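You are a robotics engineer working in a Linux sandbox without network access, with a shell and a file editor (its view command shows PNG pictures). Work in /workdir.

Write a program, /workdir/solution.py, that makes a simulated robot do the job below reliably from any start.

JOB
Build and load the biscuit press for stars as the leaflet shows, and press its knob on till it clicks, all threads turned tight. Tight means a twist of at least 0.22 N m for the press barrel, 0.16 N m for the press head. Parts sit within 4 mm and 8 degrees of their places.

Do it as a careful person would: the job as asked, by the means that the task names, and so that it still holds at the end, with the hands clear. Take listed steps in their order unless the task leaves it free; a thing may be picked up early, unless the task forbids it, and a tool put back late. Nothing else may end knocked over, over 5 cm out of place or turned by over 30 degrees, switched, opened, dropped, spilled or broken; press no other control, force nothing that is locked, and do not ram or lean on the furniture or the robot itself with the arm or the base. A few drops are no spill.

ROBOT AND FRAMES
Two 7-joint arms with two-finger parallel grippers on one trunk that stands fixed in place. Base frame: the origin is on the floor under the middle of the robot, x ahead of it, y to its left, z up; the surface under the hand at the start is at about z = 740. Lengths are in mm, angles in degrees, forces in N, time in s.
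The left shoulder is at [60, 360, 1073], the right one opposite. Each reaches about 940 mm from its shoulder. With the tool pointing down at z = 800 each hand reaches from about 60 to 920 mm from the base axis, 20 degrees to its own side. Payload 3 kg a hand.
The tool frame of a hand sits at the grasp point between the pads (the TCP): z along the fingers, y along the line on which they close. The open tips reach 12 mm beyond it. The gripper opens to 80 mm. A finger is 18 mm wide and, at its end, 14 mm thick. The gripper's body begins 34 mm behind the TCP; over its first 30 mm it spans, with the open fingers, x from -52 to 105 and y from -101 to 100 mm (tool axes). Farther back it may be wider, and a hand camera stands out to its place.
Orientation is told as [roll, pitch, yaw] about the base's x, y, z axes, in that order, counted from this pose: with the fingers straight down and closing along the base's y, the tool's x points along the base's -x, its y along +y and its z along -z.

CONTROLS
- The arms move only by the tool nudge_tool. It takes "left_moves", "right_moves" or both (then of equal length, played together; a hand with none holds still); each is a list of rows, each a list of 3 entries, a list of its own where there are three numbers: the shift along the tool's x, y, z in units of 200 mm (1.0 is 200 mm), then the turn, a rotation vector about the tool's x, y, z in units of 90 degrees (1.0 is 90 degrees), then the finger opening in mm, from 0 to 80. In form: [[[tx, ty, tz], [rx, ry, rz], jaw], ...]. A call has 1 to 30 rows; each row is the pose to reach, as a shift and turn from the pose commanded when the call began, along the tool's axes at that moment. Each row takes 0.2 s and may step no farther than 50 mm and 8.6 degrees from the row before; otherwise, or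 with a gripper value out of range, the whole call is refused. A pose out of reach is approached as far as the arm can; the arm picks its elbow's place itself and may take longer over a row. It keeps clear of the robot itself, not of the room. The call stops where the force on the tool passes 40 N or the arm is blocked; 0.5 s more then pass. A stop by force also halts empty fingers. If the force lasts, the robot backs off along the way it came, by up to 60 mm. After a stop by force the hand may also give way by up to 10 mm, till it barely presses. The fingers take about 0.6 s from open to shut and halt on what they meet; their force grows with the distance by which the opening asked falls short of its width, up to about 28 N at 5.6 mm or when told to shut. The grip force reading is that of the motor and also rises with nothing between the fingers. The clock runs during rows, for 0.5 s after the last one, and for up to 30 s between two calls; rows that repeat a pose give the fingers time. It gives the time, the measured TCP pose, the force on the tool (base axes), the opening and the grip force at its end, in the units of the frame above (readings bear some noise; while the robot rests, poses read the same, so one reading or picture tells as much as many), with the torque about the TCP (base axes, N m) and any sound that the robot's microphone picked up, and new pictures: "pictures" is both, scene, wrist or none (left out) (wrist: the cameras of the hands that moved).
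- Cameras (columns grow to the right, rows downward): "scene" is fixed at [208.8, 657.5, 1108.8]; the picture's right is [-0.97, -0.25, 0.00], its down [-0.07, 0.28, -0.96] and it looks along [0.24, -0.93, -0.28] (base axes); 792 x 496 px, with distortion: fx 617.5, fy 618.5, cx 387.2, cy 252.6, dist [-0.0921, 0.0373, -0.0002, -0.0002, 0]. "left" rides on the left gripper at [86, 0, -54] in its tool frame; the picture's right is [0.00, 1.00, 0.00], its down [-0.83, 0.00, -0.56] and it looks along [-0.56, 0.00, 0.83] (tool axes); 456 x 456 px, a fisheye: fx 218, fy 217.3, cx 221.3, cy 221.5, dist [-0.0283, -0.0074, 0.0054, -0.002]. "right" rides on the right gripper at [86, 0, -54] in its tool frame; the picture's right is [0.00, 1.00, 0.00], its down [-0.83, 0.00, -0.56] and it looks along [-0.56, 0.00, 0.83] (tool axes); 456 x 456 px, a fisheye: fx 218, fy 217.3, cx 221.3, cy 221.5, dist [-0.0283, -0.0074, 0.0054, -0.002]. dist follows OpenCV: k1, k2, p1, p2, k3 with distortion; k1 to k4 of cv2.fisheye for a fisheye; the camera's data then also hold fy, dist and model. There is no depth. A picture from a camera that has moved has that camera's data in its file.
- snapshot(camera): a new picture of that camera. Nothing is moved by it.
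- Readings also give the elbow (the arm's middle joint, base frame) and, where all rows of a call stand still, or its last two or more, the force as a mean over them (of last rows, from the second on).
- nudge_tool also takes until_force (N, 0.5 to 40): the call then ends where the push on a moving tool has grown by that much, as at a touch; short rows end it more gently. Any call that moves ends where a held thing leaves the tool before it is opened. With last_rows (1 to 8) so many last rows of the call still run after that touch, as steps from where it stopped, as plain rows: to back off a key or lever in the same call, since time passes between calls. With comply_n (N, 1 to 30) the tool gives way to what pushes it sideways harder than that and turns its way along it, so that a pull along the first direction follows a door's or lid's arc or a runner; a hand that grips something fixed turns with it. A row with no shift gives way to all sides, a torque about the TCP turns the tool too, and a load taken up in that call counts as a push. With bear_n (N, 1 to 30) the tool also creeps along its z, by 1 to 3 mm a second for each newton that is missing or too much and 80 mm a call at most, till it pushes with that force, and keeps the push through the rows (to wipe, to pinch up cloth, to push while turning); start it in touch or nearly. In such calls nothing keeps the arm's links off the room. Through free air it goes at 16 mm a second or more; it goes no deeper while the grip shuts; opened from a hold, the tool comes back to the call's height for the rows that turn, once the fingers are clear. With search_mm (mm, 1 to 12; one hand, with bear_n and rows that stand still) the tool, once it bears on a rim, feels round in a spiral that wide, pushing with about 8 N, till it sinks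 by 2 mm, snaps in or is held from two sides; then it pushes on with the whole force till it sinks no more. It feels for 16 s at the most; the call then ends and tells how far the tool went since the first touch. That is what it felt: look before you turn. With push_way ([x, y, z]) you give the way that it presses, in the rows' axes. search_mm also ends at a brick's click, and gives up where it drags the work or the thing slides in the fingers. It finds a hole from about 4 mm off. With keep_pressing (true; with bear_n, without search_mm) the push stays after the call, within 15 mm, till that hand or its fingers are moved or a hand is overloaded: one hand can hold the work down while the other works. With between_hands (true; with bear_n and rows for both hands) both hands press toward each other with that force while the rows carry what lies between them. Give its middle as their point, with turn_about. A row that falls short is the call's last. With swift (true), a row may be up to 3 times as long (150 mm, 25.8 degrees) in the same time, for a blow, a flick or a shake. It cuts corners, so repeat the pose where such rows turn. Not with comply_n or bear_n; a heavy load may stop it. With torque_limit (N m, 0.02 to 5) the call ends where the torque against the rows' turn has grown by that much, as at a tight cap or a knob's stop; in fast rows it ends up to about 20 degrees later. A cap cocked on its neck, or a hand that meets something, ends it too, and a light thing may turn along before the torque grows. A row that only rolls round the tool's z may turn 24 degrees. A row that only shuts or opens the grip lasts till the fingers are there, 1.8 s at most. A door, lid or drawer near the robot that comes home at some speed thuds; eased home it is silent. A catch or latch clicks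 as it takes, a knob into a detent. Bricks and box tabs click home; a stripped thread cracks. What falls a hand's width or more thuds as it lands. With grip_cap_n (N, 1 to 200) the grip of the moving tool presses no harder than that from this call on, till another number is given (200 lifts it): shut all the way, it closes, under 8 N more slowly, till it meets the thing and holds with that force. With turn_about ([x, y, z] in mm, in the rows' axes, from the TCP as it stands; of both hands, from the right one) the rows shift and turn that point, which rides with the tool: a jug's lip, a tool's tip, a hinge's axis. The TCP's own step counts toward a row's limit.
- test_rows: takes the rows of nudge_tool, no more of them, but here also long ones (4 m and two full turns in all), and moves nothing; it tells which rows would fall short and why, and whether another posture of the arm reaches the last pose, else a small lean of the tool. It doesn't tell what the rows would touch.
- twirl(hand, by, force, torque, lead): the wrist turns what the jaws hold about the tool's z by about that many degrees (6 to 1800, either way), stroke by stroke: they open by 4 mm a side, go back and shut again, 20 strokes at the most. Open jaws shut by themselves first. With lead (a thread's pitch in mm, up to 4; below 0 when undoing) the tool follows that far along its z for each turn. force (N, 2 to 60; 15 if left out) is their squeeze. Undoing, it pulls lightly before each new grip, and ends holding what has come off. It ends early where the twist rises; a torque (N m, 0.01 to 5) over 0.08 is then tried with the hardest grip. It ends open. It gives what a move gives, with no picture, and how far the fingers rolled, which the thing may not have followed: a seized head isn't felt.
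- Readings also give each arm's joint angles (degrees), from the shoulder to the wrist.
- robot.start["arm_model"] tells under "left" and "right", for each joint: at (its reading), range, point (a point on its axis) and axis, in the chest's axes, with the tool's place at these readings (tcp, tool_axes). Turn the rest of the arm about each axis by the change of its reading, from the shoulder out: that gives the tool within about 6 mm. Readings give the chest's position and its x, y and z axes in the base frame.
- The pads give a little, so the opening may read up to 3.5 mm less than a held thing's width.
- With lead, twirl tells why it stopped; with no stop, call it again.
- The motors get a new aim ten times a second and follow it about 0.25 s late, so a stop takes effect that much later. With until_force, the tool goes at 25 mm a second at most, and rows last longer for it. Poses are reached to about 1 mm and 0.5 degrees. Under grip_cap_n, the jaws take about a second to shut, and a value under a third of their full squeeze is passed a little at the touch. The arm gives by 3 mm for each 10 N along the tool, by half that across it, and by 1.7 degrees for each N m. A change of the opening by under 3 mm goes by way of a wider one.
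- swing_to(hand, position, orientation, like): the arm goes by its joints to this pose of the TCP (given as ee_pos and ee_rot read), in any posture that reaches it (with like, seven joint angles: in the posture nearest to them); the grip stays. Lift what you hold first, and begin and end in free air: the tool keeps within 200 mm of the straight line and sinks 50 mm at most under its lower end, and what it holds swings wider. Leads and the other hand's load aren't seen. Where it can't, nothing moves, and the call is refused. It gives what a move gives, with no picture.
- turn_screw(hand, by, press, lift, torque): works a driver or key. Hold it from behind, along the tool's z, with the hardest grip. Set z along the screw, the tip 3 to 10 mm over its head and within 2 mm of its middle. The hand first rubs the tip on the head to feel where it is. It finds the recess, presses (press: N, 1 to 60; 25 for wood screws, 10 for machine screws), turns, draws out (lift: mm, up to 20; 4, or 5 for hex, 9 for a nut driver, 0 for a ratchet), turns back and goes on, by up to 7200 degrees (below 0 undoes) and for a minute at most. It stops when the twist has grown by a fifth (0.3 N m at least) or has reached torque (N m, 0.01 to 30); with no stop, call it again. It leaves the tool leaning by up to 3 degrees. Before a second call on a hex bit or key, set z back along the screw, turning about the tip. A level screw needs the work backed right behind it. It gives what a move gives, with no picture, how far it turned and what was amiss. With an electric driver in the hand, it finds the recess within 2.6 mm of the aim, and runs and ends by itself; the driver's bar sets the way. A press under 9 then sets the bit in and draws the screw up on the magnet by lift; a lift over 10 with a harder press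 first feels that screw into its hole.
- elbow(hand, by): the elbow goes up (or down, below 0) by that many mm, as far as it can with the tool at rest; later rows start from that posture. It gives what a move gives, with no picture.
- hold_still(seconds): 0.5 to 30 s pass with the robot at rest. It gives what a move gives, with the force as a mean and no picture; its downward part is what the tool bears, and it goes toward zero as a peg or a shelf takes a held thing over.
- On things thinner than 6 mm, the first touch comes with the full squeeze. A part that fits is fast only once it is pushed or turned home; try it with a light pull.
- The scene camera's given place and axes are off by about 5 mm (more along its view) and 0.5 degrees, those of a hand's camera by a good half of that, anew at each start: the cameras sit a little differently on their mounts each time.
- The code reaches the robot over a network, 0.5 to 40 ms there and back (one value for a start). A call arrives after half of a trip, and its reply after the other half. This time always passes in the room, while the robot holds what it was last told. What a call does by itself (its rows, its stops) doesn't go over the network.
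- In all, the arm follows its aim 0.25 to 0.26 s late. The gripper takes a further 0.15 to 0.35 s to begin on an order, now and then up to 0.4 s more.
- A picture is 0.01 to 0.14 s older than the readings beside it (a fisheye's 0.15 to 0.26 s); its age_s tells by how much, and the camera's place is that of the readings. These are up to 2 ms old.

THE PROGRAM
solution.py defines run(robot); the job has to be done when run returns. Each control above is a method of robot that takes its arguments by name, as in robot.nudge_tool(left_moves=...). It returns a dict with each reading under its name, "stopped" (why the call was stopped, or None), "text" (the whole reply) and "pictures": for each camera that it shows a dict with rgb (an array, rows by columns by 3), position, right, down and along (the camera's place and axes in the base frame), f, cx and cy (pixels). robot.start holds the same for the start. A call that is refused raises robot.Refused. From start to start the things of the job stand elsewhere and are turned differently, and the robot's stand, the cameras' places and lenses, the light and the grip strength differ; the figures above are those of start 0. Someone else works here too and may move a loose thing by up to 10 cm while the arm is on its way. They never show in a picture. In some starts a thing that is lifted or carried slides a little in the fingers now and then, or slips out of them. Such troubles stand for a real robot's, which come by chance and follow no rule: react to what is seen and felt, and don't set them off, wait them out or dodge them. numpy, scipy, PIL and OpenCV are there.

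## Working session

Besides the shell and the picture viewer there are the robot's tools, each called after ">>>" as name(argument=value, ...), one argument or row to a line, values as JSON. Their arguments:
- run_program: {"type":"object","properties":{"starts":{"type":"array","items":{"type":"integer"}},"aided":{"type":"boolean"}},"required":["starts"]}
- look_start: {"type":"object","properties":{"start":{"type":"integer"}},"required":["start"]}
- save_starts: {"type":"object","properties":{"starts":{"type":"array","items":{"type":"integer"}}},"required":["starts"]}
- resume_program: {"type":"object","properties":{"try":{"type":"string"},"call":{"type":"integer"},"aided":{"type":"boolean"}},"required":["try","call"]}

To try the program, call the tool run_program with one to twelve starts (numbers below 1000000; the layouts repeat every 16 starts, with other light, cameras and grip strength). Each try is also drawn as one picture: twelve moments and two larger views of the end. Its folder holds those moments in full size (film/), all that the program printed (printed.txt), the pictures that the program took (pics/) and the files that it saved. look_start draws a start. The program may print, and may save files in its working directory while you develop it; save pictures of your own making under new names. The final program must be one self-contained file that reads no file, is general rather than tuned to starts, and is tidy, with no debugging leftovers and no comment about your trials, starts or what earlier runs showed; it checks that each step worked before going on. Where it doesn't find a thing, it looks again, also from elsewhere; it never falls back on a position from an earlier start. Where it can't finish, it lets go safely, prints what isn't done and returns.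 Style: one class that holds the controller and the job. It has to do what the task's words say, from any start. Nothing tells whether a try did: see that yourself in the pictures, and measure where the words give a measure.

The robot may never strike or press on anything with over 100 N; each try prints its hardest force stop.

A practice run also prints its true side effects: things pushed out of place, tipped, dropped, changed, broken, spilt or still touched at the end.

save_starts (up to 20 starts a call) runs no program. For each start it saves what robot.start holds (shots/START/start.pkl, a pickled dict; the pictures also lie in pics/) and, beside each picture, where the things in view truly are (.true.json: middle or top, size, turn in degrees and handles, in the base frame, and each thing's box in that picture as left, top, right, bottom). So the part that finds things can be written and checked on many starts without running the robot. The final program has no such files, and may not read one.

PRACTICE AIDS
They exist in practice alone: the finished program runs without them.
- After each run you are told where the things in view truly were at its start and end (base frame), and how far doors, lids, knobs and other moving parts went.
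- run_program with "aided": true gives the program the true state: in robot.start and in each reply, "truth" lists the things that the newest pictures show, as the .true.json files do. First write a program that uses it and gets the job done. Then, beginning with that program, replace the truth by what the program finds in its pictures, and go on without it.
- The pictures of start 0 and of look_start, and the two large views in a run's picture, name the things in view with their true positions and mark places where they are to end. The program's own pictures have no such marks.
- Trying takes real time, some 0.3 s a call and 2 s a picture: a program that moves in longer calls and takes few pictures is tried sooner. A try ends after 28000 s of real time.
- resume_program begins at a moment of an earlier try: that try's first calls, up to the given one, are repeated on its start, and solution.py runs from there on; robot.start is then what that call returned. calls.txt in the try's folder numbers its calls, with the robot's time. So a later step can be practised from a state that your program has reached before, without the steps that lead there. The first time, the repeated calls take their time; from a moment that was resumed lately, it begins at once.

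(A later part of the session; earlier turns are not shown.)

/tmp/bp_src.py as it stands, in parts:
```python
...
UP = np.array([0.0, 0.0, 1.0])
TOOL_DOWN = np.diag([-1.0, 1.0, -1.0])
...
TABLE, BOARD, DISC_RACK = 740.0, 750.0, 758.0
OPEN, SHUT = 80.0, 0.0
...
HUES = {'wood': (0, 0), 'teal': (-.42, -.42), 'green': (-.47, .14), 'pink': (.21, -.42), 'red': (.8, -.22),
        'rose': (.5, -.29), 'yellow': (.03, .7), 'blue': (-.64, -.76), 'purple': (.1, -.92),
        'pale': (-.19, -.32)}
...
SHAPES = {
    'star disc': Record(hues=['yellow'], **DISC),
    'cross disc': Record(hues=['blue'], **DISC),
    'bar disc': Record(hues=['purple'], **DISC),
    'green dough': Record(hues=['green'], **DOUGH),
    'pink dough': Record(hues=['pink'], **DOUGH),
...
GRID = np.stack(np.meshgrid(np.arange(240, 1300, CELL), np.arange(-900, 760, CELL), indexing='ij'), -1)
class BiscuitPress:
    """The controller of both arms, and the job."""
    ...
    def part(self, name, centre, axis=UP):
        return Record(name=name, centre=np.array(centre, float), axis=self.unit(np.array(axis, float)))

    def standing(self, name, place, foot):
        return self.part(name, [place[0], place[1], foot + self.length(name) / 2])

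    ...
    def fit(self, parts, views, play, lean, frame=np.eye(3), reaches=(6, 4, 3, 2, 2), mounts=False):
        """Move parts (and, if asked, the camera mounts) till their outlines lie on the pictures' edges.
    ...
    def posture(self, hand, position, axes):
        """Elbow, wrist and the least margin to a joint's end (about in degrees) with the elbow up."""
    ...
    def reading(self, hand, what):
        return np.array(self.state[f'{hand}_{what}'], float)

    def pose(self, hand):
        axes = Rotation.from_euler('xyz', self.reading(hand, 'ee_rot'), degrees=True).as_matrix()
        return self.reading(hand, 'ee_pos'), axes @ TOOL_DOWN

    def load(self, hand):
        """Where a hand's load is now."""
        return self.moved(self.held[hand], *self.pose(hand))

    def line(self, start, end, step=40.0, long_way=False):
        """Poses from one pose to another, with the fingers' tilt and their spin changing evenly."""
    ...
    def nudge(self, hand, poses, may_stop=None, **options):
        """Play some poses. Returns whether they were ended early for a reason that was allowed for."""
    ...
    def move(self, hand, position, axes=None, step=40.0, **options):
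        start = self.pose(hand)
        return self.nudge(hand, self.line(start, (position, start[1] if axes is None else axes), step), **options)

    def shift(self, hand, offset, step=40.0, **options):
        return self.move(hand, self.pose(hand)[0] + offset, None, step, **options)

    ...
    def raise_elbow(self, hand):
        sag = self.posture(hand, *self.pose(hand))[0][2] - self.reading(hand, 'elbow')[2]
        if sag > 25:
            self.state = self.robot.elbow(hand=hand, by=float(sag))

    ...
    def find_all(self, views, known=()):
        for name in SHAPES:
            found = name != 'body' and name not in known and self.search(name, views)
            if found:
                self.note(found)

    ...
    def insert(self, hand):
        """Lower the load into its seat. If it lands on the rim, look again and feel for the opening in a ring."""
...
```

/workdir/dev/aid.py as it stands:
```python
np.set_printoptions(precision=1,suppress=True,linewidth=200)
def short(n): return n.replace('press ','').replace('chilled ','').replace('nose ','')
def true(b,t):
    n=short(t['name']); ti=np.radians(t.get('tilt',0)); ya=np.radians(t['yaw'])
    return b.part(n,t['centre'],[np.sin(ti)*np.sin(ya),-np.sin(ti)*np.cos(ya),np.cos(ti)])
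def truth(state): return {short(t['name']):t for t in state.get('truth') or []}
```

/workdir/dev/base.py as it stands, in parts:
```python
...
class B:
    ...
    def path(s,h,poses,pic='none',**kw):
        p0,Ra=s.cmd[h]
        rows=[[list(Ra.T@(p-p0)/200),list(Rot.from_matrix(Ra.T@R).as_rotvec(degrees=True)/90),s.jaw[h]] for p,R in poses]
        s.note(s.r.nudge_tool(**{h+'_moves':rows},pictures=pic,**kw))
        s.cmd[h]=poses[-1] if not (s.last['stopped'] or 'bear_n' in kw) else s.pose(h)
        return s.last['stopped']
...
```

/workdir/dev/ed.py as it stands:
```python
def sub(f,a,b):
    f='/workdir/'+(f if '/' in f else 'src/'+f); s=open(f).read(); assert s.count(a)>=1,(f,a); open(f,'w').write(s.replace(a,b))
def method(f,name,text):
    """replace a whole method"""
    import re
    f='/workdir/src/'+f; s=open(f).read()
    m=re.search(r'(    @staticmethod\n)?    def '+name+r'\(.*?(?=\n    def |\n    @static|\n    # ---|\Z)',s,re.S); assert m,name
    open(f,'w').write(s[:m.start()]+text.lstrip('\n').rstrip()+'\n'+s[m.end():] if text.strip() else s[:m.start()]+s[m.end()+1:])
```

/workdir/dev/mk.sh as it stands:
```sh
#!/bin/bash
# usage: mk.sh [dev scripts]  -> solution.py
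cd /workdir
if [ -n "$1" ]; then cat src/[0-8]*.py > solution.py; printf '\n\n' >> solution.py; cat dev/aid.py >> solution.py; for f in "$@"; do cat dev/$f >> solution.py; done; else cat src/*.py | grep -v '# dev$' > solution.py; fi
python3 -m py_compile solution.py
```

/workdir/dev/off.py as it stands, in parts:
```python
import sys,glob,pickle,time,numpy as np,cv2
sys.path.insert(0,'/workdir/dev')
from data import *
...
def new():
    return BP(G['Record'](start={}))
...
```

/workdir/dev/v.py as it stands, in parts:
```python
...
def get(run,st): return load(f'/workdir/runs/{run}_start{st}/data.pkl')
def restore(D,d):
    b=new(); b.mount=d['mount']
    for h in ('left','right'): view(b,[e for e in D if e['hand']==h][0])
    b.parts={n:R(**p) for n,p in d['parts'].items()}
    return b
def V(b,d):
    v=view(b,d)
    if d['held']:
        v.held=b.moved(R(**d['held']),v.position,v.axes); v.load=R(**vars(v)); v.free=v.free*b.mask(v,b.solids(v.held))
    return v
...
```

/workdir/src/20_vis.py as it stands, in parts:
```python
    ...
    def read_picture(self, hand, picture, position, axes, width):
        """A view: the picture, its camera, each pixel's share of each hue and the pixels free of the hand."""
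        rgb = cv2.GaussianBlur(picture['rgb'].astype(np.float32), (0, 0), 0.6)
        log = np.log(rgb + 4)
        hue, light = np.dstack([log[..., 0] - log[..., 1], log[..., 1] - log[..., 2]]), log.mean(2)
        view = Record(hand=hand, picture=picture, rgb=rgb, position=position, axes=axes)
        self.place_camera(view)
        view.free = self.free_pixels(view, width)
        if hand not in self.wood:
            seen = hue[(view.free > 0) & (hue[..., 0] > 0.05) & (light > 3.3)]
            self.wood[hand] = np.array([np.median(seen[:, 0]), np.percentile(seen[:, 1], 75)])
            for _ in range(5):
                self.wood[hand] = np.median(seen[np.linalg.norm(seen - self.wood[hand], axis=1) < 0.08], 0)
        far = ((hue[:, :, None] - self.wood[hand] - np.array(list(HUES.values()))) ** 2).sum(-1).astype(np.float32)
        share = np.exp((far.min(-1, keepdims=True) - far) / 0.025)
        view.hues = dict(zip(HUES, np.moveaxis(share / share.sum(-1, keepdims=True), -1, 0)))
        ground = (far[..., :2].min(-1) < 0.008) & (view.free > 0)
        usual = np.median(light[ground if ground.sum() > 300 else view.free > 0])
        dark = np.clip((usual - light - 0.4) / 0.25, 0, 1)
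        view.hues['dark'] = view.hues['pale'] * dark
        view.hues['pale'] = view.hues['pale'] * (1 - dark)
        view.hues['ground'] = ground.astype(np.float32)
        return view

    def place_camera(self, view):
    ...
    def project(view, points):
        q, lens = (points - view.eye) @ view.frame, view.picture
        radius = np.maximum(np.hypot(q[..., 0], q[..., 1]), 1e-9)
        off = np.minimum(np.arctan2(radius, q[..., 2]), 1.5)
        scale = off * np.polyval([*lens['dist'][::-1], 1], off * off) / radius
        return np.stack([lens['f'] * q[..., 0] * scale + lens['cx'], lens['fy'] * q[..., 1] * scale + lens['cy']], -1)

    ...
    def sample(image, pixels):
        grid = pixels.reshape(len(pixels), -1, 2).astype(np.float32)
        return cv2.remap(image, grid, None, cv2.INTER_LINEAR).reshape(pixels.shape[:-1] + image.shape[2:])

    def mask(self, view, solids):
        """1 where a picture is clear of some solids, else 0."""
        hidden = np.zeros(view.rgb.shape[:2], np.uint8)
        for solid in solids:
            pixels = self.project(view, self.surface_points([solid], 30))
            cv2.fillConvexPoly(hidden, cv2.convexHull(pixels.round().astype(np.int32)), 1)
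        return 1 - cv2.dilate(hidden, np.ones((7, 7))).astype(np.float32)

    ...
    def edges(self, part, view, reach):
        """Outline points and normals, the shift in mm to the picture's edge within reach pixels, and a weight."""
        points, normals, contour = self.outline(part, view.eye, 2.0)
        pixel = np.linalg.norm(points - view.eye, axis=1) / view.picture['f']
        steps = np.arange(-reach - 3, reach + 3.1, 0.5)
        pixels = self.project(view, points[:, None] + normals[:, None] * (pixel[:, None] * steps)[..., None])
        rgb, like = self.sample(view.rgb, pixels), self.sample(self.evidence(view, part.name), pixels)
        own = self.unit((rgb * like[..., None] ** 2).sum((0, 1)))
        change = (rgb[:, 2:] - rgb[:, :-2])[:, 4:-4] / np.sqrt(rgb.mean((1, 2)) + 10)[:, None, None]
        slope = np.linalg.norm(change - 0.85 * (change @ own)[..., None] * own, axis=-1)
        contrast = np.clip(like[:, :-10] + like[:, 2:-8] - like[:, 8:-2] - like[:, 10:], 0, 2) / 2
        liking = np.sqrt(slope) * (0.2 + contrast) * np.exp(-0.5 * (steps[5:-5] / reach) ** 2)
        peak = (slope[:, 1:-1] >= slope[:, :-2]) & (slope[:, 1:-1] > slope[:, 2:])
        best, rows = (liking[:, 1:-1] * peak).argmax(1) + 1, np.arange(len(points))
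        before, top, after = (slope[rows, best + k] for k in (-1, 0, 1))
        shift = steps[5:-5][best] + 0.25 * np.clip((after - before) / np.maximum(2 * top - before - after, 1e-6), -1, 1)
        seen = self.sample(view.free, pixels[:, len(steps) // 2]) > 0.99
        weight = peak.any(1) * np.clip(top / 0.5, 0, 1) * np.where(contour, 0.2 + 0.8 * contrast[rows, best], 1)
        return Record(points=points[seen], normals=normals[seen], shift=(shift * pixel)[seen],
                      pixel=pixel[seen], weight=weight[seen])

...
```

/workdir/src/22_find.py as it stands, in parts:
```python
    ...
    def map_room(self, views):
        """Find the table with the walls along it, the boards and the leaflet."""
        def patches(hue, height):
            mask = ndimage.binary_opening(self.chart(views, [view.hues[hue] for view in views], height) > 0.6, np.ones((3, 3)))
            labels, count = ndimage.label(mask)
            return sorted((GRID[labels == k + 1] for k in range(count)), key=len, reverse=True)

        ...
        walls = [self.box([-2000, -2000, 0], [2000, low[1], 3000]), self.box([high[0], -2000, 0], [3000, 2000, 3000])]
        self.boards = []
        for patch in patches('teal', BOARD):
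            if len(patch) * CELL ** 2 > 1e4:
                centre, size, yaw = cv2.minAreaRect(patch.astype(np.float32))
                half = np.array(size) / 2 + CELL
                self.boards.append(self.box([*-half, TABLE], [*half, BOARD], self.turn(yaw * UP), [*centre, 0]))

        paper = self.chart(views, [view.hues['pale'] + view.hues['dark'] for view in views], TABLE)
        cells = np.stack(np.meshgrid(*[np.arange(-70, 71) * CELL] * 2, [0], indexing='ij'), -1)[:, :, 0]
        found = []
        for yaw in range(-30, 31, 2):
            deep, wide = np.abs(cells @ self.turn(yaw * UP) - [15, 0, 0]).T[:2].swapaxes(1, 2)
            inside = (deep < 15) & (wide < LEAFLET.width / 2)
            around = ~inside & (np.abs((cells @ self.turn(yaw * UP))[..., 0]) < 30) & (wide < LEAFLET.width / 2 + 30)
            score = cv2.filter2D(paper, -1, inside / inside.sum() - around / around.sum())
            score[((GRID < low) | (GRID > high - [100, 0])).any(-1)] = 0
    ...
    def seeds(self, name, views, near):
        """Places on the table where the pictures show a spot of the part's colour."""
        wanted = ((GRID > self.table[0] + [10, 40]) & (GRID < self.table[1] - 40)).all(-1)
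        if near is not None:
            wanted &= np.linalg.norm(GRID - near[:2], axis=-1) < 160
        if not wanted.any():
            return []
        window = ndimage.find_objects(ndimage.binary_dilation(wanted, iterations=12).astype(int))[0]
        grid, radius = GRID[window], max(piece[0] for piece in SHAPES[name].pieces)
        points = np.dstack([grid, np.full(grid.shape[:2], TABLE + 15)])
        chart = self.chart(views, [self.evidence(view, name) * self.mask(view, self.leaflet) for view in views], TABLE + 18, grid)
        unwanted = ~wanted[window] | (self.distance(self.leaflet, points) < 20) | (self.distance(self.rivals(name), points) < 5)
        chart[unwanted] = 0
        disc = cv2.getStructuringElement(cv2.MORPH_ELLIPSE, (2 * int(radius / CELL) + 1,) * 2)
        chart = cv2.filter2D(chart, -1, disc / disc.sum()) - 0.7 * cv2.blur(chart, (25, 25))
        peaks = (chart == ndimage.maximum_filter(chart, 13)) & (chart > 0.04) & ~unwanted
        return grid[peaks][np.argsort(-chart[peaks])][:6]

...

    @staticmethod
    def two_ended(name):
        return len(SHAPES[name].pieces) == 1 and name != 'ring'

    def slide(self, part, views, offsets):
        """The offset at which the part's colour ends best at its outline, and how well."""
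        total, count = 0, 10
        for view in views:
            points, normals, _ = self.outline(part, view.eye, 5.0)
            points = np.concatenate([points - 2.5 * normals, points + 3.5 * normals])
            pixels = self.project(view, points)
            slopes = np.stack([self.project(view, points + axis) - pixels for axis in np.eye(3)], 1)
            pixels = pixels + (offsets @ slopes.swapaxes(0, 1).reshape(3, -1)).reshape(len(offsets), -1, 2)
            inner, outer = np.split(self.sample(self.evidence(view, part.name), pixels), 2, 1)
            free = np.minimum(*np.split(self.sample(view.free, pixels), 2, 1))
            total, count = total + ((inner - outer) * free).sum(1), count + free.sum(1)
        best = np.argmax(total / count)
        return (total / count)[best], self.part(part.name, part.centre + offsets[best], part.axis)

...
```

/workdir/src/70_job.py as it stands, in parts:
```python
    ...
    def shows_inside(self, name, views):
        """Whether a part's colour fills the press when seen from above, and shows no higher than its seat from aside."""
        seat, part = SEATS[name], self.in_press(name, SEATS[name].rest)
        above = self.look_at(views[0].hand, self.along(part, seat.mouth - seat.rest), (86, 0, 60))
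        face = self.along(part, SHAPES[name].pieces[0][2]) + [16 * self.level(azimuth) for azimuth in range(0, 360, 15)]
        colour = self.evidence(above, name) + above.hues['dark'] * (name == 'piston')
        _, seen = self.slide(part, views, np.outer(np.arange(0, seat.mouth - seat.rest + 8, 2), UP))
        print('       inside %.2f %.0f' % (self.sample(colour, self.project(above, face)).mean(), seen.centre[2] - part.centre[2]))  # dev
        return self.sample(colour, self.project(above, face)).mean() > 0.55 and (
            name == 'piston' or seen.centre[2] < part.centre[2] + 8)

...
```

```bash
cd /workdir/runs; echo == 9; sed -n '/add BARREL/,$p' 028_start9/log.txt | cut -c1-215 | head -42; echo == 25;  sed -n '/add BARREL/,/screw_barrel/p' 028_start25/log.txt | cut -c1-140 | tail -n +14| head -40; cd ../dev; python3 v.py 028 25 108:@ring 119:@ring 108
```

```text
== 9
  89   169 add BARREL
  93   174   locate barrel [545.1 -55.2 764.8] m0.55 [ 1.1  0.8 -0.2] t90/90
  93   174   plan_pick right c74 az260 slant-75 w72
 102   200   grasp right c74 az260 slant-75 w72 w49.3
   !! 106 short right 25 17 [352.2 -33.5 877.2] [-4.4, -58.3, 85.6] [-44.8, 61.1, 66.8, 166.0, -7.6, -32.9, -78.5] stopped in row 2 (right hand): the arm was blocked; the commanded pose is now the measured one
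   !! 108 short right 25 17 [351.7 -32.8 877.6] [-4.6, -58.3, 86.0] [-44.7, 61.3, 67.0, 165.9, -7.1, -32.9, -79.1] stopped in row 3 (right hand): the arm was blocked; the commanded pose is now the measured one
Trying again: the right arm fell short
 109   209 set_down 
   !! 110 short right 176 17 [351.8 -32.4 879.3] [-4.5, -58.3, 85.9] [-44.7, 61.0, 67.4, 166.0, -6.8, -32.9, -78.7] stopped in row 2 (right hand): the arm was blocked (forearm on something outside); the commanded po
   !! 112 short right 178 17 [351.  -31.7 882.9] [-4.6, -58.3, 86.0] [-44.9, 60.4, 68.2, 166.3, -6.5, -32.8, -78.2] stopped in row 2 (right hand): the arm was blocked; the commanded pose is now the measured one
Trying again: the right arm fell short
 113   213 set_down 
   !! 114 short right 181 25 [349.6 -30.1 893.9] [-4.4, -58.4, 85.8] [-45.9, 59.0, 70.4, 167.0, -5.9, -32.2, -76.7] stopped in row 2 (right hand): the arm was blocked; the commanded pose is now the measured one
   !! 116 short right 161 22 [365.6  -9.8 892. ] [-3.1, -59.5, 86.9] [-42.0, 57.7, 66.6, 161.7, -15.8, -28.4, -67.9] stopped in row 3 (right hand): the arm was blocked (forearm on something outside); the commanded p
Trying again: the right arm fell short
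 117   218 set_down 
   !! 118 short right 123 22 [402.1  -3.9 890.5] [-4.3, -62.0, 81.8] [-43.2, 70.6, 72.4, 157.8, 5.2, -32.9, -89.6] None
   !! 120 short right 121 21 [405.   -3.4 891.3] [-3.7, -62.5, 80.8] [-41.3, 66.0, 68.6, 157.4, -5.4, -33.0, -78.0] None
Trying again: the right arm fell short
 121   223 set_down 
   !! 122 short right 83 36 [415.8   9.9 889. ] [-2.5, -62.1, 84.7] [-41.4, 66.1, 68.8, 153.6, -7.1, -24.5, -78.2] stopped in row 4 (right hand): the arm was blocked (forearm on something outside); the commanded pos
   !! 124 short right 94 32 [420.8  25.9 886.5] [-1.0, -61.5, 91.6] [-37.2, 63.7, 57.3, 140.6, -66.6, -13.6, -26.6] stopped in row 5 (right hand): the arm was blocked; the commanded pose is now the measured one
Trying again: the right arm fell short
 125   231 set_down 
   !! 126 short right 111 54 [418.2  28.3 930.3] [-1.0, -61.5, 91.7] [-43.0, 63.7, 65.0, 142.1, -70.8, -7.7, -20.0] stopped in row 3 (right hand): the arm was blocked (forearm on something outside); the commanded po
   !! 128 short right 109 62 [416.7  30.3 935.7] [-1.1, -61.5, 92.3] [-43.6, 63.2, 66.5, 143.7, -64.2, -7.3, -25.8] stopped in row 2 (right hand): the arm was blocked (forearm on something outside); the commanded po
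Trying again: the right arm fell short
 129   238 set_down 
   !! 130 short right 26 4 [498.2  22.6 872.4] [-2.3, -72.1, 84.5] [-40.2, 81.4, 57.8, 130.2, -67.1, -14.9, -34.8] stopped in row 6 (right hand): the arm was blocked; the commanded pose is now the measured one
       slid [ 0.3 -0.4  0.5] 0.23
 134   244   check_load load [0.6 0.6 2.3] t0/1
   !! 142 short right 22 0 [513.9  -9.3 847.7] [0.3, -75.0, 79.5] [-37.5, 80.8, 50.4, 120.3, -93.0, -23.9, -8.3] stopped in row 5 (right hand): the arm was blocked (forearm on something outside); the commanded pose 
Trying again: the right arm was stopped in row 5 (right hand): the arm was blocked (forearm on something outside); the commanded pose is now the measured one
   !! 143 short right 50 0 [511.7  -9.2 848.2] [0.1, -75.1, 80.0] [-37.5, 80.6, 50.3, 120.5, -93.2, -24.1, -8.1] stopped in row 2 (right hand): the arm was blocked (forearm on something outside); the commanded pose 
Trying again: the right arm was stopped in row 2 (right hand): the arm was blocked (forearm on something outside); the commanded pose is now the measured one
   !! 144 short right 49 0 [510.2  -9.4 849. ] [0.2, -75.1, 80.0] [-37.4, 80.4, 50.2, 120.6, -93.5, -24.3, -7.7] stopped in row 2 (right hand): the arm was blocked (forearm on something outside); the commanded pose 
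Trying again: the right arm was stopped in row 2 (right hand): the arm was blocked (forearm on something outside); the commanded pose is now the measured one
   !! 145 short right 50 0 [507.7  -8.5 850.5] [0.1, -75.1, 80.4] [-37.5, 80.2, 50.3, 121.0, -93.5, -24.3, -7.9] stopped in row 2 (right hand): the arm was blocked (forearm on something outside); the commanded pose 
Trying again: the right arm was stopped in row 2 (right hand): the arm was blocked (forearm on something outside); the commanded pose is now the measured one
   !! 146 short right 51 1 [503.6  -7.  852.1] [0.2, -75.2, 80.8] [-35.4, 77.5, 48.7, 121.7, -91.1, -27.0, -8.4] stopped in row 2 (right hand): the arm was blocked (forearm on something outside); the commanded pose 
Trying again: the right arm was stopped in row 2 (right hand): the arm was blocked (forearm on something outside); the commanded pose is now the measured one
   !! 147 short right 42 0 [502.  -14.4 854. ] [0.1, -75.2, 80.9] [-35.0, 75.4, 47.3, 122.5, -90.7, -29.0, -7.7] stopped in row 3 (right hand): the arm was blocked (forearm on something outside); the commanded pose 
== 25
 119   223   hover right c2 az260 slant-75 w62 press [-3.6  6.6  0. ] t0/0
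 126   230   lower foot 25.5 aim err [ 0.2 -0.8] F[-0.6  0.1 -0.4] M[ 2.  2. -4.]
 133   235   lower foot 25.7 aim err [-0.1  0.2] F[ 0.3 -0.3  1.1] M[1. 2. 0.]
 140   241   lower foot 25.7 aim err [-0.6 -0.2] F[-0.3  0.4  0.5] M[2. 6. 0.]
 147   246   lower foot 25.8 aim err [-0.3 -0.5] F[ 0.8 -0.8 -0.2] M[-3. -1.  0.]
 154   251   lower foot 25.8 aim err [-0.1  0.5] F[0.3 0.7 0.6] M[-1.  1.  0.]
 161   257   lower foot 25.7 aim err [0.1 0.4] F[ 0.1  0.5 -0.2] M[ 1.  4. -1.]
 168   262   lower foot 25.7 aim err [-0.7  0.4] F[ 0.4 -0.3  1.1] M[2. 0. 0.]
       slid [ 0.3  0.2 -0.5] 0.23
 172   266   check_load load [-1.4  1.9  1.2] t0/1
       sight ring [-0.6  0.1  0. ] 0.47
 172   266   hover right c2 az260 slant-75 w62 press [-4.1  6.7  0. ] t0/0
 179   273   lower foot 25.4 aim err [-0.8  0.6] F[ 0.5 -0.3  0.9] M[-3.  0.  0.]
 186   279   lower foot 25.4 aim err [0.1 0.3] F[0.6 0.6 0.1] M[-1.  1. -1.]
 193   284   lower foot 25.4 aim err [0.3 0.7] F[ 0.2 -0.3  0.8] M[-1.  0. -1.]
 200   290   lower foot 25.5 aim err [-0.   1.2] F[-0.3 -0.2  0. ] M[ 1. -2.  1.]
 207   295   lower foot 25.4 aim err [0.9 0.2] F[ 0.1 -0.2  0.6] M[2. 2. 0.]
 214   301   lower foot 25.2 aim err [ 0.2 -0.7] F[ 0.3  0.9 -0.1] M[ 1.  3. -3.]
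 220   305   lower foot 25.3 aim err [-0.6  0.7] F[0.2 0.6 0. ] M[ 5.  2. -4.]
 227   311   lower foot 25.4 aim err [-0.2 -0.8] F[-0.5  0.7  0.8] M[3. 2. 0.]
 233   316   lower foot 25.3 aim err [-0.5  0.2] F[0.  0.8 0.4] M[2. 2. 2.]
 240   321   lower foot 25.4 aim err [-0.9  0.8] F[ 0.5 -1.   0.9] M[ 0. -2.  0.]
 247   327   lower foot 25.3 aim err [-1.   0.1] F[-0.2  0.3  0.7] M[ 1.  6. -1.]
 254   332   lower foot 21.6 aim err [1.3 0.5] F[ 0.1  0.2 -0.5] M[3. 0. 7.]
       sight barrel [ 0.3 -3.6 -0. ] 0.25
       on top [-0.1 -0.4] 4.7 2 0.52
 262   344   inspect barrel True press [-2.8  0.2  0. ] t0/0 truth ([415.0, 12.0, 815.0], 0)
 262   344 screw_barrel 
```

View /tmp/o.png

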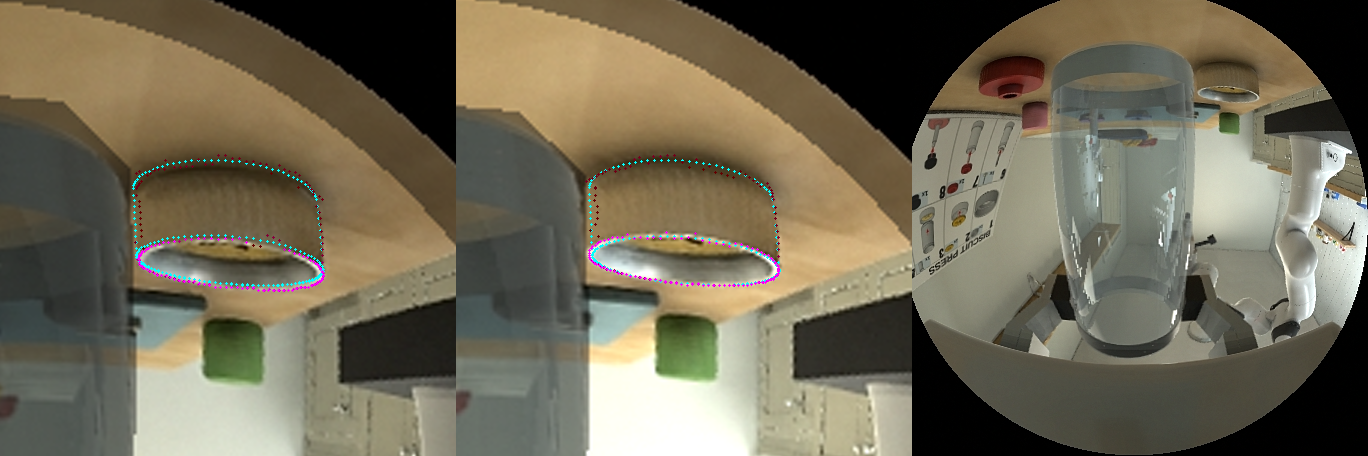

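```bash
cd /workdir/runs; for d in 028_start{1,2,7,8,20}; do echo "== $d"; grep -hE "locate|plan_pick|rearrange|set_down" $d/log.txt | awk '/locate/{l=$4" "$5" "$NF} /plan_pick/{print l, $4,$5,$6,$7} /rearrange|set_down/{print $3}' | grep -vE " t[0-9]/0 .*slant-?0$"| tr '\n' ';'; echo; done; grep -hE "locate knob|plan_pick" 027_start3/printed.txt | tail -3 | cut -c1-120; sed -n '/add BARREL/,/add GREEN/p' 028_start2/log.txt | grep -v stroke | cut -c1-150; sed -n '/add GREEN/,/add PINK/p' 028_start2/log.txt | cut -c1-150
```

```text
== 028_start1
set_down;pink dough t90/90 left c41 az280 slant-45;piston [353.6 t1/0 right c14 az230 slant15;head [ t12/12 right c52 az270 slant45;
== 028_start2
star disc t1/180 right c58 az220 slant0;barrel [ t91/90 none   ;rearrange;barrel [ t91/90 right c258 az0 slant105;set_down;barrel [558.3 t95/96 left c38 az90 slant-75;barrel [591.9 t89/90 right c43 az270 slant90;set_down;green dough t89/90 left c42 az90 slant-90;pink dough t1/0 right c18 az200 slant-15;head [ t1/0 right c67 az310 slant45;knob [ t5/0 right c30 az280 slant15;
== 028_start7
barrel [ t0/0 right c10 az200 slant15;set_down;set_down;set_down;set_down;set_down;piston [ t1/0 right c14 az160 slant15;head [ t1/0 right c67 az190 slant45;knob [ t74/70 right c50 az80 slant-60;knob [ t70/69 right c41 az230 slant60;
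== 028_start8
set_down;green dough t90/90 left c54 az90 slant75;head [ t12/13 right c53 az270 slant45;
== 028_start20
barrel [436.7 t90/90 right c28 az280 slant-45;set_down;pink dough t0/0 left c19 az170 slant15;head [ t1/0 right c70 az180 slant45;
 527   918   plan_pick right c46 az280 slant-75 w58
 564   988   locate knob [421.   45.7 756.2] m0.32 [1.  1.7 0.2] t65/68
 564   988   plan_pick left c45 az190 slant-60 w58
 119   218 add BARREL
 123   224   locate barrel [ 884.4 -424.4  764.8] m0.69 [ 0.4  1.6 -0.2] t91/90
 123   224   plan_pick none
 123   224 rearrange 
 123   224   plan_pick right c258 az0 slant105 w72
 136   246   grasp right c258 az0 slant105 w72 w49.3
 137   248 set_down 
       slid [-0.  -0.  -0.1] 0.27
 140   254   check_load load [-0.3 -0.3 -0. ] t90/86
 152   268   locate barrel [558.3 -38.8 768.8] m0.47 [-0.7  2.2 -1.2] t95/96
 152   268   plan_pick left c38 az90 slant-75 w72
 166   299   grasp left c38 az90 slant-75 w72 w48.7
   !! 168 stopped in row 8 (left hand): the held thing left the tool; the commanded pose is now the measured one
   !! 168 short left 49 39 [ 653.2 -103.1  875.3] [4.1, -11.8, -87.8] [19.4, 46.7, 22.2, 85.0, -13.6, 40.8, -44.3] stopped in row 8 (left hand): the h
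Trying again: the barrel slipped out of the fingers
 170   306 add BARREL
       sight ring [-0.  -0.1  0. ] 0.66
       on top [-0.7 -0.1] 4.2 2 0.19
 177   319   inspect barrel False press [-1.1  1.1  0. ] t0/0 truth ([593.0, -56.0, 765.0], 90)
 185   331   locate barrel [591.9 -54.  764.6] m0.57 [-1.1  2.  -0.4] t89/90
 185   331   plan_pick right c43 az270 slant90 w72
 192   357   grasp right c43 az270 slant90 w72 w48.7
       slid [ 0.3  0.3 -0.5] 0.37
 196   364   check_load load [-0.1  0.9 -1.1] t0/1
       sight ring [ 1.5 -0.8  0. ] 0.76
 196   364   hover right c4 az290 slant90 w62 press [0.4 0.3 0. ] t0/0
 203   372   lower foot 19.1 aim err [-0.6 -1.7] F[1.7 0.  0.7] M[-1. -6.  1.]
       sight barrel [-1.4  0.7 -0. ] 0.36
       on top [-1.2  0.3] 5.1 2 0.5
 212   386   inspect barrel True press [-0.9  1.   0. ] t0/0 truth ([718.0, -195.0, 815.0], 0)
 212   386 screw_barrel 
 222   400   grasp  w49.5
 277   490   workplace [ 717.1 -194.   802. ]
   !! 279 stopped in row 11 (right hand): the held thing left the tool; the commanded pose is now the measured one
   !! 279 short right 5 19 [ 716.2 -194.5  896.6] [0.2, 0.0, 60.4] [11.2, 33.7, 3.4, 96.9, -2.3, 49.6, -45.0] stopped in row 11 (right hand): the held
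Trying again: the body slipped out of the fingers
 281   498 screw_barrel 
 289   511   locate body [ 708.6 -189.1  800.7] m0.58 [-0.3  0.7 -1.3] t0/0
       sight body [-0.3 -0.1 -0. ] 0.5
 304   532   grasp  w49.2
 304   532   workplace [ 709.3 -188.8  802. ]
       slid [ 0.5 -0.3  1.1] 0.54
 307   537   check_load load [-0.7  0.9  0.4] t0/0
 324   559   grasp left c5 az-75 slant75 w80 w57.8
 329   563   tighten turned 7
 334   573 set_down 
       slid [-1.4 -0.1 -0.1] 0.39
 336   575   check_load load [-0.5  1.   0.3] t0/1
 344   584 add GREEN DOUGH
 344   584 add GREEN DOUGH
 351   597   locate green dough [622.7 239.4 758.7] m0.77 [-0.3 -0.6 -1.3] t89/90
 351   597   plan_pick left c42 az90 slant-90 w63
 361   619   grasp left c42 az90 slant-90 w63 w39.9
       slid [ 1.2 -0.2  1.3] 0.62
 366   628   check_load load [ 0.4 -1.1  0.1] t0/177
       sight body [ 1.3 -1.4  0. ] 0.36
 366   628   hover left c8 az100 slant-90 w53 press [-0.4 -0.2  0. ] t0/0
 373   639   lower foot 100.8 aim err [-0.3  1. ] F[ 0.9 -0.8  0.6] M[-1.  0. -2.]
       sight body [-0.5 -0.4 -0. ] 0.36
       inside 0.29 0
 383   653   inspect green dough False press [-0.9 -0.6  0. ] t0/0 truth ([711.0, -192.0, 774.0], 180)
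Trying again: the green dough is not in its place
 384   655 add GREEN DOUGH
       sight body [-0.5  1.3 -0. ] 0.47
       inside 1.00 0
 394   672   inspect green dough True press [-1.4  0.8  0. ] t0/0 truth ([711.0, -192.0, 774.0], 180)
 394   672 add PINK DOUGH
```

```bash
cd /workdir; sed -n '101,109p' runs/028_start9/calls.txt; cat > dev/r1.py <<'EOF'


def run(robot):
    b=BiscuitPress(robot); b.jaws['right']=SHUT; h='right'
    def show(tag):
        s=b.state; e,w,m=b.posture(h,*b.pose(h))
        print(tag,'%.0f'%s['time'],np.array(s['right_ee_pos']).round(),np.round(s['right_ee_rot']),np.round(s['right_joint angles']),'elbow',np.round(s['right_elbow']),'model',e.round(),'m%.0f span %.0f'%(m,np.linalg.norm(w-[60,-360,1073])),str(s['stopped'])[:40])
    show('start')
    goal=np.array([345,-30,880.]),Rotation.from_euler('xyz',[0,-75,80],degrees=True).as_matrix()@TOOL_DOWN
    b.move(h,b.pose(h)[0]+80*UP); b.raise_elbow(h); show('up')
    poses=b.line(b.pose(h),goal)
    for k in range(0,len(poses),3):
        batch=poses[k:k+3]
        b.nudge(h,b.line(b.pose(h),batch[0])+batch[1:],may_stop='blocked'); show('go')
        sag=b.posture(h,*b.pose(h))[0][2]-b.reading(h,'elbow')[2]
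        if sag>8: b.state=robot.elbow(hand=h,by=float(sag)); show('  el')
    b.shift(h,[70,35,-20]); show('over'); b.shift(h,[0,0,-15],1.5); show('down'); b.shift(h,[0,0,150]); show('up')
    r=robot.swing_to(hand=h,position=[400,-370,1060],orientation=[0,0,0],like=[0,-15,0,148,0,47,0]); b.state=r; show('swing')
EOF
dev/mk.sh r1.py
```

```text
101 198.6 s nudge_tool
102 199.9 s nudge_tool
103 201.2 s nudge_tool
104 204.6 s nudge_tool
105 205.4 s elbow
106 206.7 s nudge_tool
107 207.6 s elbow
108 208.6 s nudge_tool
109 209.4 s elbow
```

>>> resume_program(
  try="028_start9",
  call=103,
)

```text
start 9: the program crashed; ended at 220 s after 14 calls; force stops 0; side effects: press barrel is still touched; picture: runs/031_start9/film.png
truly, at the start (base frame, mm): nose ring middle [416.0, 9.0, 752.0], turned -3.0 degrees; star disc middle [440.0, 213.0, 761.0], turned 90.0 degrees; chilled green dough middle [355.0, 239.0, 760.0], turned 174.0 degrees; chilled pink dough middle [670.0, 94.0, 760.0], turned 7.0 degrees; press piston middle [578.0, 110.0, 788.0], turned -70.0 degrees; press barrel middle [544.0, -56.0, 765.0], turned 180.0 degrees; press head middle [597.0, -48.0, 753.0], turned 170.0 degrees; press knob middle [459.0, 113.0, 755.0], turned -1.0 degrees; parts board middle [524.0, -236.0, 745.0], turned -88.0 degrees; press leaflet middle [830.0, -44.0, 873.0], turned -91.0 degrees; cross disc middle [530.0, 213.0, 761.0], turned 90.0 degrees; disc board middle [530.0, 255.0, 749.0], turned -90.0 degrees; bar disc middle [620.0, 213.0, 761.0], turned 90.0 degrees
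truly, at the end (base frame, mm): nose ring middle [429.0, 11.0, 752.0], turned 1.0 degrees; star disc middle [429.0, 10.0, 751.0], turned 103.0 degrees; chilled green dough middle [355.0, 239.0, 760.0], turned 174.0 degrees; chilled pink dough middle [670.0, 94.0, 760.0], turned 7.0 degrees; press piston middle [578.0, 110.0, 788.0], turned -70.0 degrees; press barrel middle [443.0, -16.0, 959.0], turned -112.0 degrees; press head middle [598.0, -48.0, 753.0], turned 170.0 degrees; press knob middle [459.0, 113.0, 755.0], turned -1.0 degrees; cross disc middle [530.0, 213.0, 761.0], turned 90.0 degrees; bar disc middle [620.0, 213.0, 761.0], turned 90.0 degrees; parts board middle [524.0, -236.0, 745.0], turned -88.0 degrees; disc board middle [530.0, 255.0, 749.0], turned -90.0 degrees; press leaflet middle [830.0, -44.0, 873.0], turned -91.0 degrees
] [-10.  -5.  87.] [  7.  19.  29. 132. -31.  22. -25.] elbow [ 223. -300. 1348.] model [ 192. -258. 1354.] m22 span 432 None
go 205 [453. -21. 879.] [ -9. -27.  86.] [-17.  21.  50. 148. -17.  -4. -39.] elbow [ 235. -346. 1346.] model [ 165. -249. 1362.] m5 span 423 None
  el 207 [453. -21. 878.] [ -9. -27.  86.] [ -3.  17.  48. 144.  52.  -1. -95.] elbow [ 211. -307. 1357.] model [ 165. -249. 1362.] m5 span 423 None
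go 208 [407. -25. 879.] [ -8. -47.  86.] [ -41.   63.   82.  154.   43.  -32. -114.] elbow [ 328. -488. 1207.] model [ 150. -279. 1377.] m41 span 370 None
  el 210 [406. -24. 879.] [ -8. -47.  86.] [-17.  30.  41. 154. -43. -32. -24.] elbow [ 280. -372. 1316.] model [ 150. -279. 1377.] m41 span 370 None
go 212 [376. -27. 879.] [ -6. -60.  86.] [-44.  63.  66. 163.  -8. -33. -79.] elbow [ 326. -514. 1184.] model [ 147. -292. 1381.] m36 span 330 stopped in row 3 (right hand): the arm w
  el 213 [376. -27. 879.] [ -6. -60.  86.] [-44.  63.  66. 163.  -8. -33. -79.] elbow [ 326. -514. 1184.] model [ 147. -292. 1381.] m36 span 330 None
go 213 [375. -26. 879.] [ -6. -60.  86.] [-44.  63.  66. 163.  -8. -33. -79.] elbow [ 327. -515. 1186.] model [ 147. -291. 1381.] m36 span 330 stopped in row 2 (right hand): the arm w
  el 214 [375. -26. 879.] [ -6. -60.  86.] [-44.  63.  66. 163.  -8. -33. -79.] elbow [ 327. -515. 1186.] model [ 147. -291. 1381.] m36 span 330 None
over 215 [446.   7. 858.] [ -6. -60.  86.] [-38.  67.  64. 148.  -9. -26. -78.] elbow [ 346. -489. 1166.] model [ 199. -258. 1351.] m40 span 404 None
down 218 [446.   8. 850.] [ -6. -60.  86.] [-37.  68.  62. 148. -10. -26. -79.] elbow [ 352. -484. 1154.] model [ 205. -254. 1346.] m40 span 407 None
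up 220 [446.   8. 995.] [ -6. -60.  86.] [-51.  51.  86. 153.  -4. -15. -64.] elbow [ 280. -504. 1269.] model [ 113. -318. 1393.] m55 span 386 None
Traceback (most recent call last):
  File "solution.py", line 1397, in run
    r=robot.swing_to(hand=h,position=[400,-370,1060],orientation=[0,0,0],like=[0,-15,0,148,0,47,0]); b.state=r; show('swing')
Refused: it found no way there; nothing moved
```

```bash
cd /workdir/dev; cat > /tmp/e.py <<'EOF'
import sys; sys.path.insert(0,'/workdir/dev')
from ed import *
# memory
sub('20_vis.py','''        far = ((hue[:, :, None] - self.wood[hand] - np.array(list(HUES.values()))) ** 2).sum(-1).astype(np.float32)
        share = np.exp((far.min(-1, keepdims=True) - far) / 0.025)
        view.hues = dict(zip(HUES, np.moveaxis(share / share.sum(-1, keepdims=True), -1, 0)))
        ground = (far[..., :2].min(-1) < 0.008) & (view.free > 0)
        usual = np.median(light[ground if ground.sum() > 300 else view.free > 0])
        dark = np.clip((usual - light - 0.4) / 0.25, 0, 1)
        view.hues['dark'] = view.hues['pale'] * dark
        view.hues['pale'] = view.hues['pale'] * (1 - dark)
        view.hues['ground'] = ground.astype(np.float32)
        return view
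''','''        far = np.array([((hue - np.float32(self.wood[hand] + own)) ** 2).sum(-1) for own in HUES.values()])
        share = np.exp((far.min(0) - far) / 0.025)
        hues = dict(zip(HUES, share / share.sum(0)))
        ground = (far[:2].min(0) < 0.008) & (view.free > 0)
        usual = np.median(light[ground if ground.sum() > 300 else view.free > 0])
        dark = np.clip((usual - light - 0.4) / 0.25, 0, 1)
        hues.update(dark=hues['pale'] * dark, pale=hues['pale'] * (1 - dark), ground=ground)
        view.hues = {name: np.uint8(255 * share) for name, share in hues.items()}
        return view
''')
method('20_vis.py','evidence','''
    @staticmethod
    def evidence(view, hues):
        """How much each pixel looks like one of some hues, from 0 to 1."""
        return sum(view.hues[hue] for hue in hues) * np.float32(1 / 255)
''')
sub('20_vis.py',"        rgb, like = self.sample(view.rgb, pixels), self.sample(self.evidence(view, part.name), pixels)\n","        rgb, like = self.sample(view.rgb, pixels), self.sample(self.evidence(view, SHAPES[part.name].hues), pixels)\n")
method('22_find.py','chart','''
    def chart(self, views, hues, height, grid=GRID, hidden=()):
        """The share of some hues over a level plane, near views counting most and hidden solids not at all."""
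        points = np.dstack([grid, np.full(grid.shape[:2], height)]).astype(np.float32)
        total, weights = 0, 1e-3
        for view in views:
            pixels, image = self.project(view, points), self.evidence(view, hues) * self.mask(view, hidden)
            weight = self.sample(view.free, pixels) * (300 / np.linalg.norm(points - view.eye, axis=-1)) ** 2
            total, weights = total + weight * self.sample(image, pixels), weights + weight
        return total / weights
''')
sub('22_find.py',"self.chart(views, [view.hues[hue] for view in views], height)","self.chart(views, [hue], height)")
sub('22_find.py',"self.chart(views, [view.hues['pale'] + view.hues['dark'] for view in views], TABLE)","self.chart(views, ['pale', 'dark'], TABLE)")
sub('22_find.py',"self.chart(views, [self.evidence(view, name) * self.mask(view, self.leaflet) for view in views], TABLE + 18, grid)","self.chart(views, SHAPES[name].hues, TABLE + 18, grid, self.leaflet)")
sub('22_find.py',"self.evidence(view, part.name)","self.evidence(view, SHAPES[part.name].hues)")
sub('70_job.py',"self.evidence(above, name) + above.hues['dark'] * (name == 'piston')","self.evidence(above, SHAPES[name].hues + ['dark'] * (name == 'piston'))")
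EOF
python3 /tmp/e.py; grep -n "hues\[" ../src/*; cat > mem.py <<'EOF'
import resource
from v import *
rss=lambda:resource.getrusage(resource.RUSAGE_SELF).ru_maxrss//1024
print('base',rss()); D=get('028',1)[:18]; print('data',rss()); b=new(); t=time.time(); S=[view(b,d) for d in D]; print('views',rss(),time.time()-t); t=time.time(); b.map_room(S[:8]); print('room',rss(),time.time()-t); t=time.time(); b.find_all(S[:8]); print('find',rss(),time.time()-t)
T={}
for v in S[:8]: T.update(v.truth)
for n,p in b.parts.items(): print(n,p.centre-T[n]['centre'],round(p.match,2),end='; ')
EOF
python3 mem.py
```

```text
../src/20_vis.py:22:        hues.update(dark=hues['pale'] * dark, pale=hues['pale'] * (1 - dark), ground=ground)
../src/20_vis.py:105:        return sum(view.hues[hue] for hue in hues) * np.float32(1 / 255)
base 90
data 131
views 245 1.7535290718078613
room 245 0.6890883445739746
find 245 8.486695051193237
star disc [ 0.2 -3.4  1.1] 0.38; cross disc [ 1.6 -4.8 -3.1] 0.61; bar disc [ 1.7 -4.9 -3.9] 0.8; green dough [ 1.9 -4.3 -2.6] 0.59; pink dough [ 2.6 -3.6 -6.8] 0.55; head [-0.1 -0.2  2.3] 0.68; knob [-0.9 -1.   3.4] 0.46; barrel [ 0.  -0.1  2. ] 0.36; piston [ 0.3 -1.7  3.6] 0.43; ring [ 0.9 -1.8  1.6] 0.36; 
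```

```bash
cd /workdir/dev; cat > g1.py <<'EOF'
from v import *
for f in sorted(glob.glob('/workdir/runs/028_start*/data.pkl')):
    D=load(f); seen=0
    for d0,d1 in zip(D,D[1:]):
        if d1['n']-d0['n'] in (2,3) and d0['tag']==d1['tag'] and d0['tag'].split('/')[-1] in ('inspect','screw_barrel') and 'ring' in d0['parts'] and seen<4:
            b=restore(D,d0); vs=[V(b,d0),V(b,d1)]; T=vs[0].truth
            if 'barrel' not in T or 'ring' not in T or np.hypot(*(np.array(T['barrel']['centre'])-T['ring']['centre'])[:2])>3: continue
            seen+=1; c=np.array(T['ring']['centre'],float); up=T['barrel']['centre'][2]-809; out=[]
            for name,foot in (('ring',740),('barrel',760),('barrel',754+up),('body',740),('body',743)):
                p=b.fit([b.standing(name,c+[1.5,-1,0],foot)],vs,(3,3,.01),.01,reaches=(5,4,3,2,2))[0]; out.append('%s %s %.2f'%(name[:2],(p.centre-c)[:2],p.match))
            print(f.split('/')[-2][4:],d0['n'],up,*out,sep=' | ')
EOF
python3 g1.py
```

```text
start1 | 120 | 6.0 | ri [ 0.5 -1.8] 0.30 | ba [ 0.8 -2.1] 0.45 | ba [ 0.8 -2.1] 0.45 | bo [ 0.3 -1.8] 0.26 | bo [ 1.7 -1.3] 0.27
start2 | 210 | 6.0 | ri [-0.7  1.2] 0.41 | ba [-0.9  1. ] 0.35 | ba [-0.9  1. ] 0.35 | bo [-0.5  1. ] 0.32 | bo [-0.2  1.1] 0.36
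start20 | 124 | 6.0 | ri [-0.2 -0.6] 0.38 | ba [ 0.1 -0.5] 0.17 | ba [ 0.1 -0.5] 0.17 | bo [-0.2 -0.6] 0.30 | bo [-0.3 -0.5] 0.32
start25 | 260 | 6.0 | ri [-1.3  0.4] 0.49 | ba [-1.5 -0.5] 0.30 | ba [-1.5 -0.5] 0.30 | bo [-1.3  0.3] 0.38 | bo [-1.   0.4] 0.43
start5 | 144 | 6.0 | ri [-0.9  0.5] 0.33 | ba [-1.4 -0.1] 0.25 | ba [-1.4 -0.1] 0.25 | bo [ 0.1 -0.8] 0.20 | bo [-0.6 -0.4] 0.30
start5 | 192 | 3.0 | ri [ 0.8 -0.2] 0.33 | ba [-0.4 -3.5] 0.27 | ba [0.2 0.3] 0.44 | bo [1.  0.4] 0.32 | bo [0.2 0.2] 0.53
start5 | 204 | 3.0 | ri [0.3 0.1] 0.33 | ba [-0.2 -3.1] 0.23 | ba [0.4 0.7] 0.38 | bo [1.6 1.5] 0.35 | bo [0.1 0.5] 0.45
start5 | 232 | 2.0 | ri [0.8 0.5] 0.31 | ba [ 0.  -3.1] 0.27 | ba [0.9 1.1] 0.42 | bo [1.3 1.9] 0.35 | bo [0.6 0.6] 0.49
start7 | 115 | 6.0 | ri [-1.6 -0.3] 0.41 | ba [-1.8 -0.6] 0.43 | ba [-1.8 -0.6] 0.43 | bo [-0.8 -0.1] 0.27 | bo [-1.  -0.3] 0.31
start8 | 120 | 6.0 | ri [1.  1.2] 0.46 | ba [0.3 1.2] 0.28 | ba [0.3 1.2] 0.28 | bo [1. 1.] 0.35 | bo [1.1 1.2] 0.42
start8 | 163 | 4.0 | ri [0.8 0.8] 0.52 | ba [ 0.3 -3.2] 0.23 | ba [ 0.7 -1.9] 0.21 | bo [0.9 0.8] 0.46 | bo [0.3 0.8] 0.47
start8 | 175 | 4.0 | ri [0.8 0.8] 0.52 | ba [-0.9 -2.4] 0.23 | ba [ 0.2 -0.5] 0.23 | bo [1.  0.8] 0.45 | bo [0.3 0.5] 0.53
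start8 | 183 | 4.0 | ri [0.7 0.9] 0.52 | ba [-0.6 -2.6] 0.22 | ba [ 0.1 -0.4] 0.22 | bo [0.9 0.9] 0.44 | bo [0.3 0.7] 0.54
```

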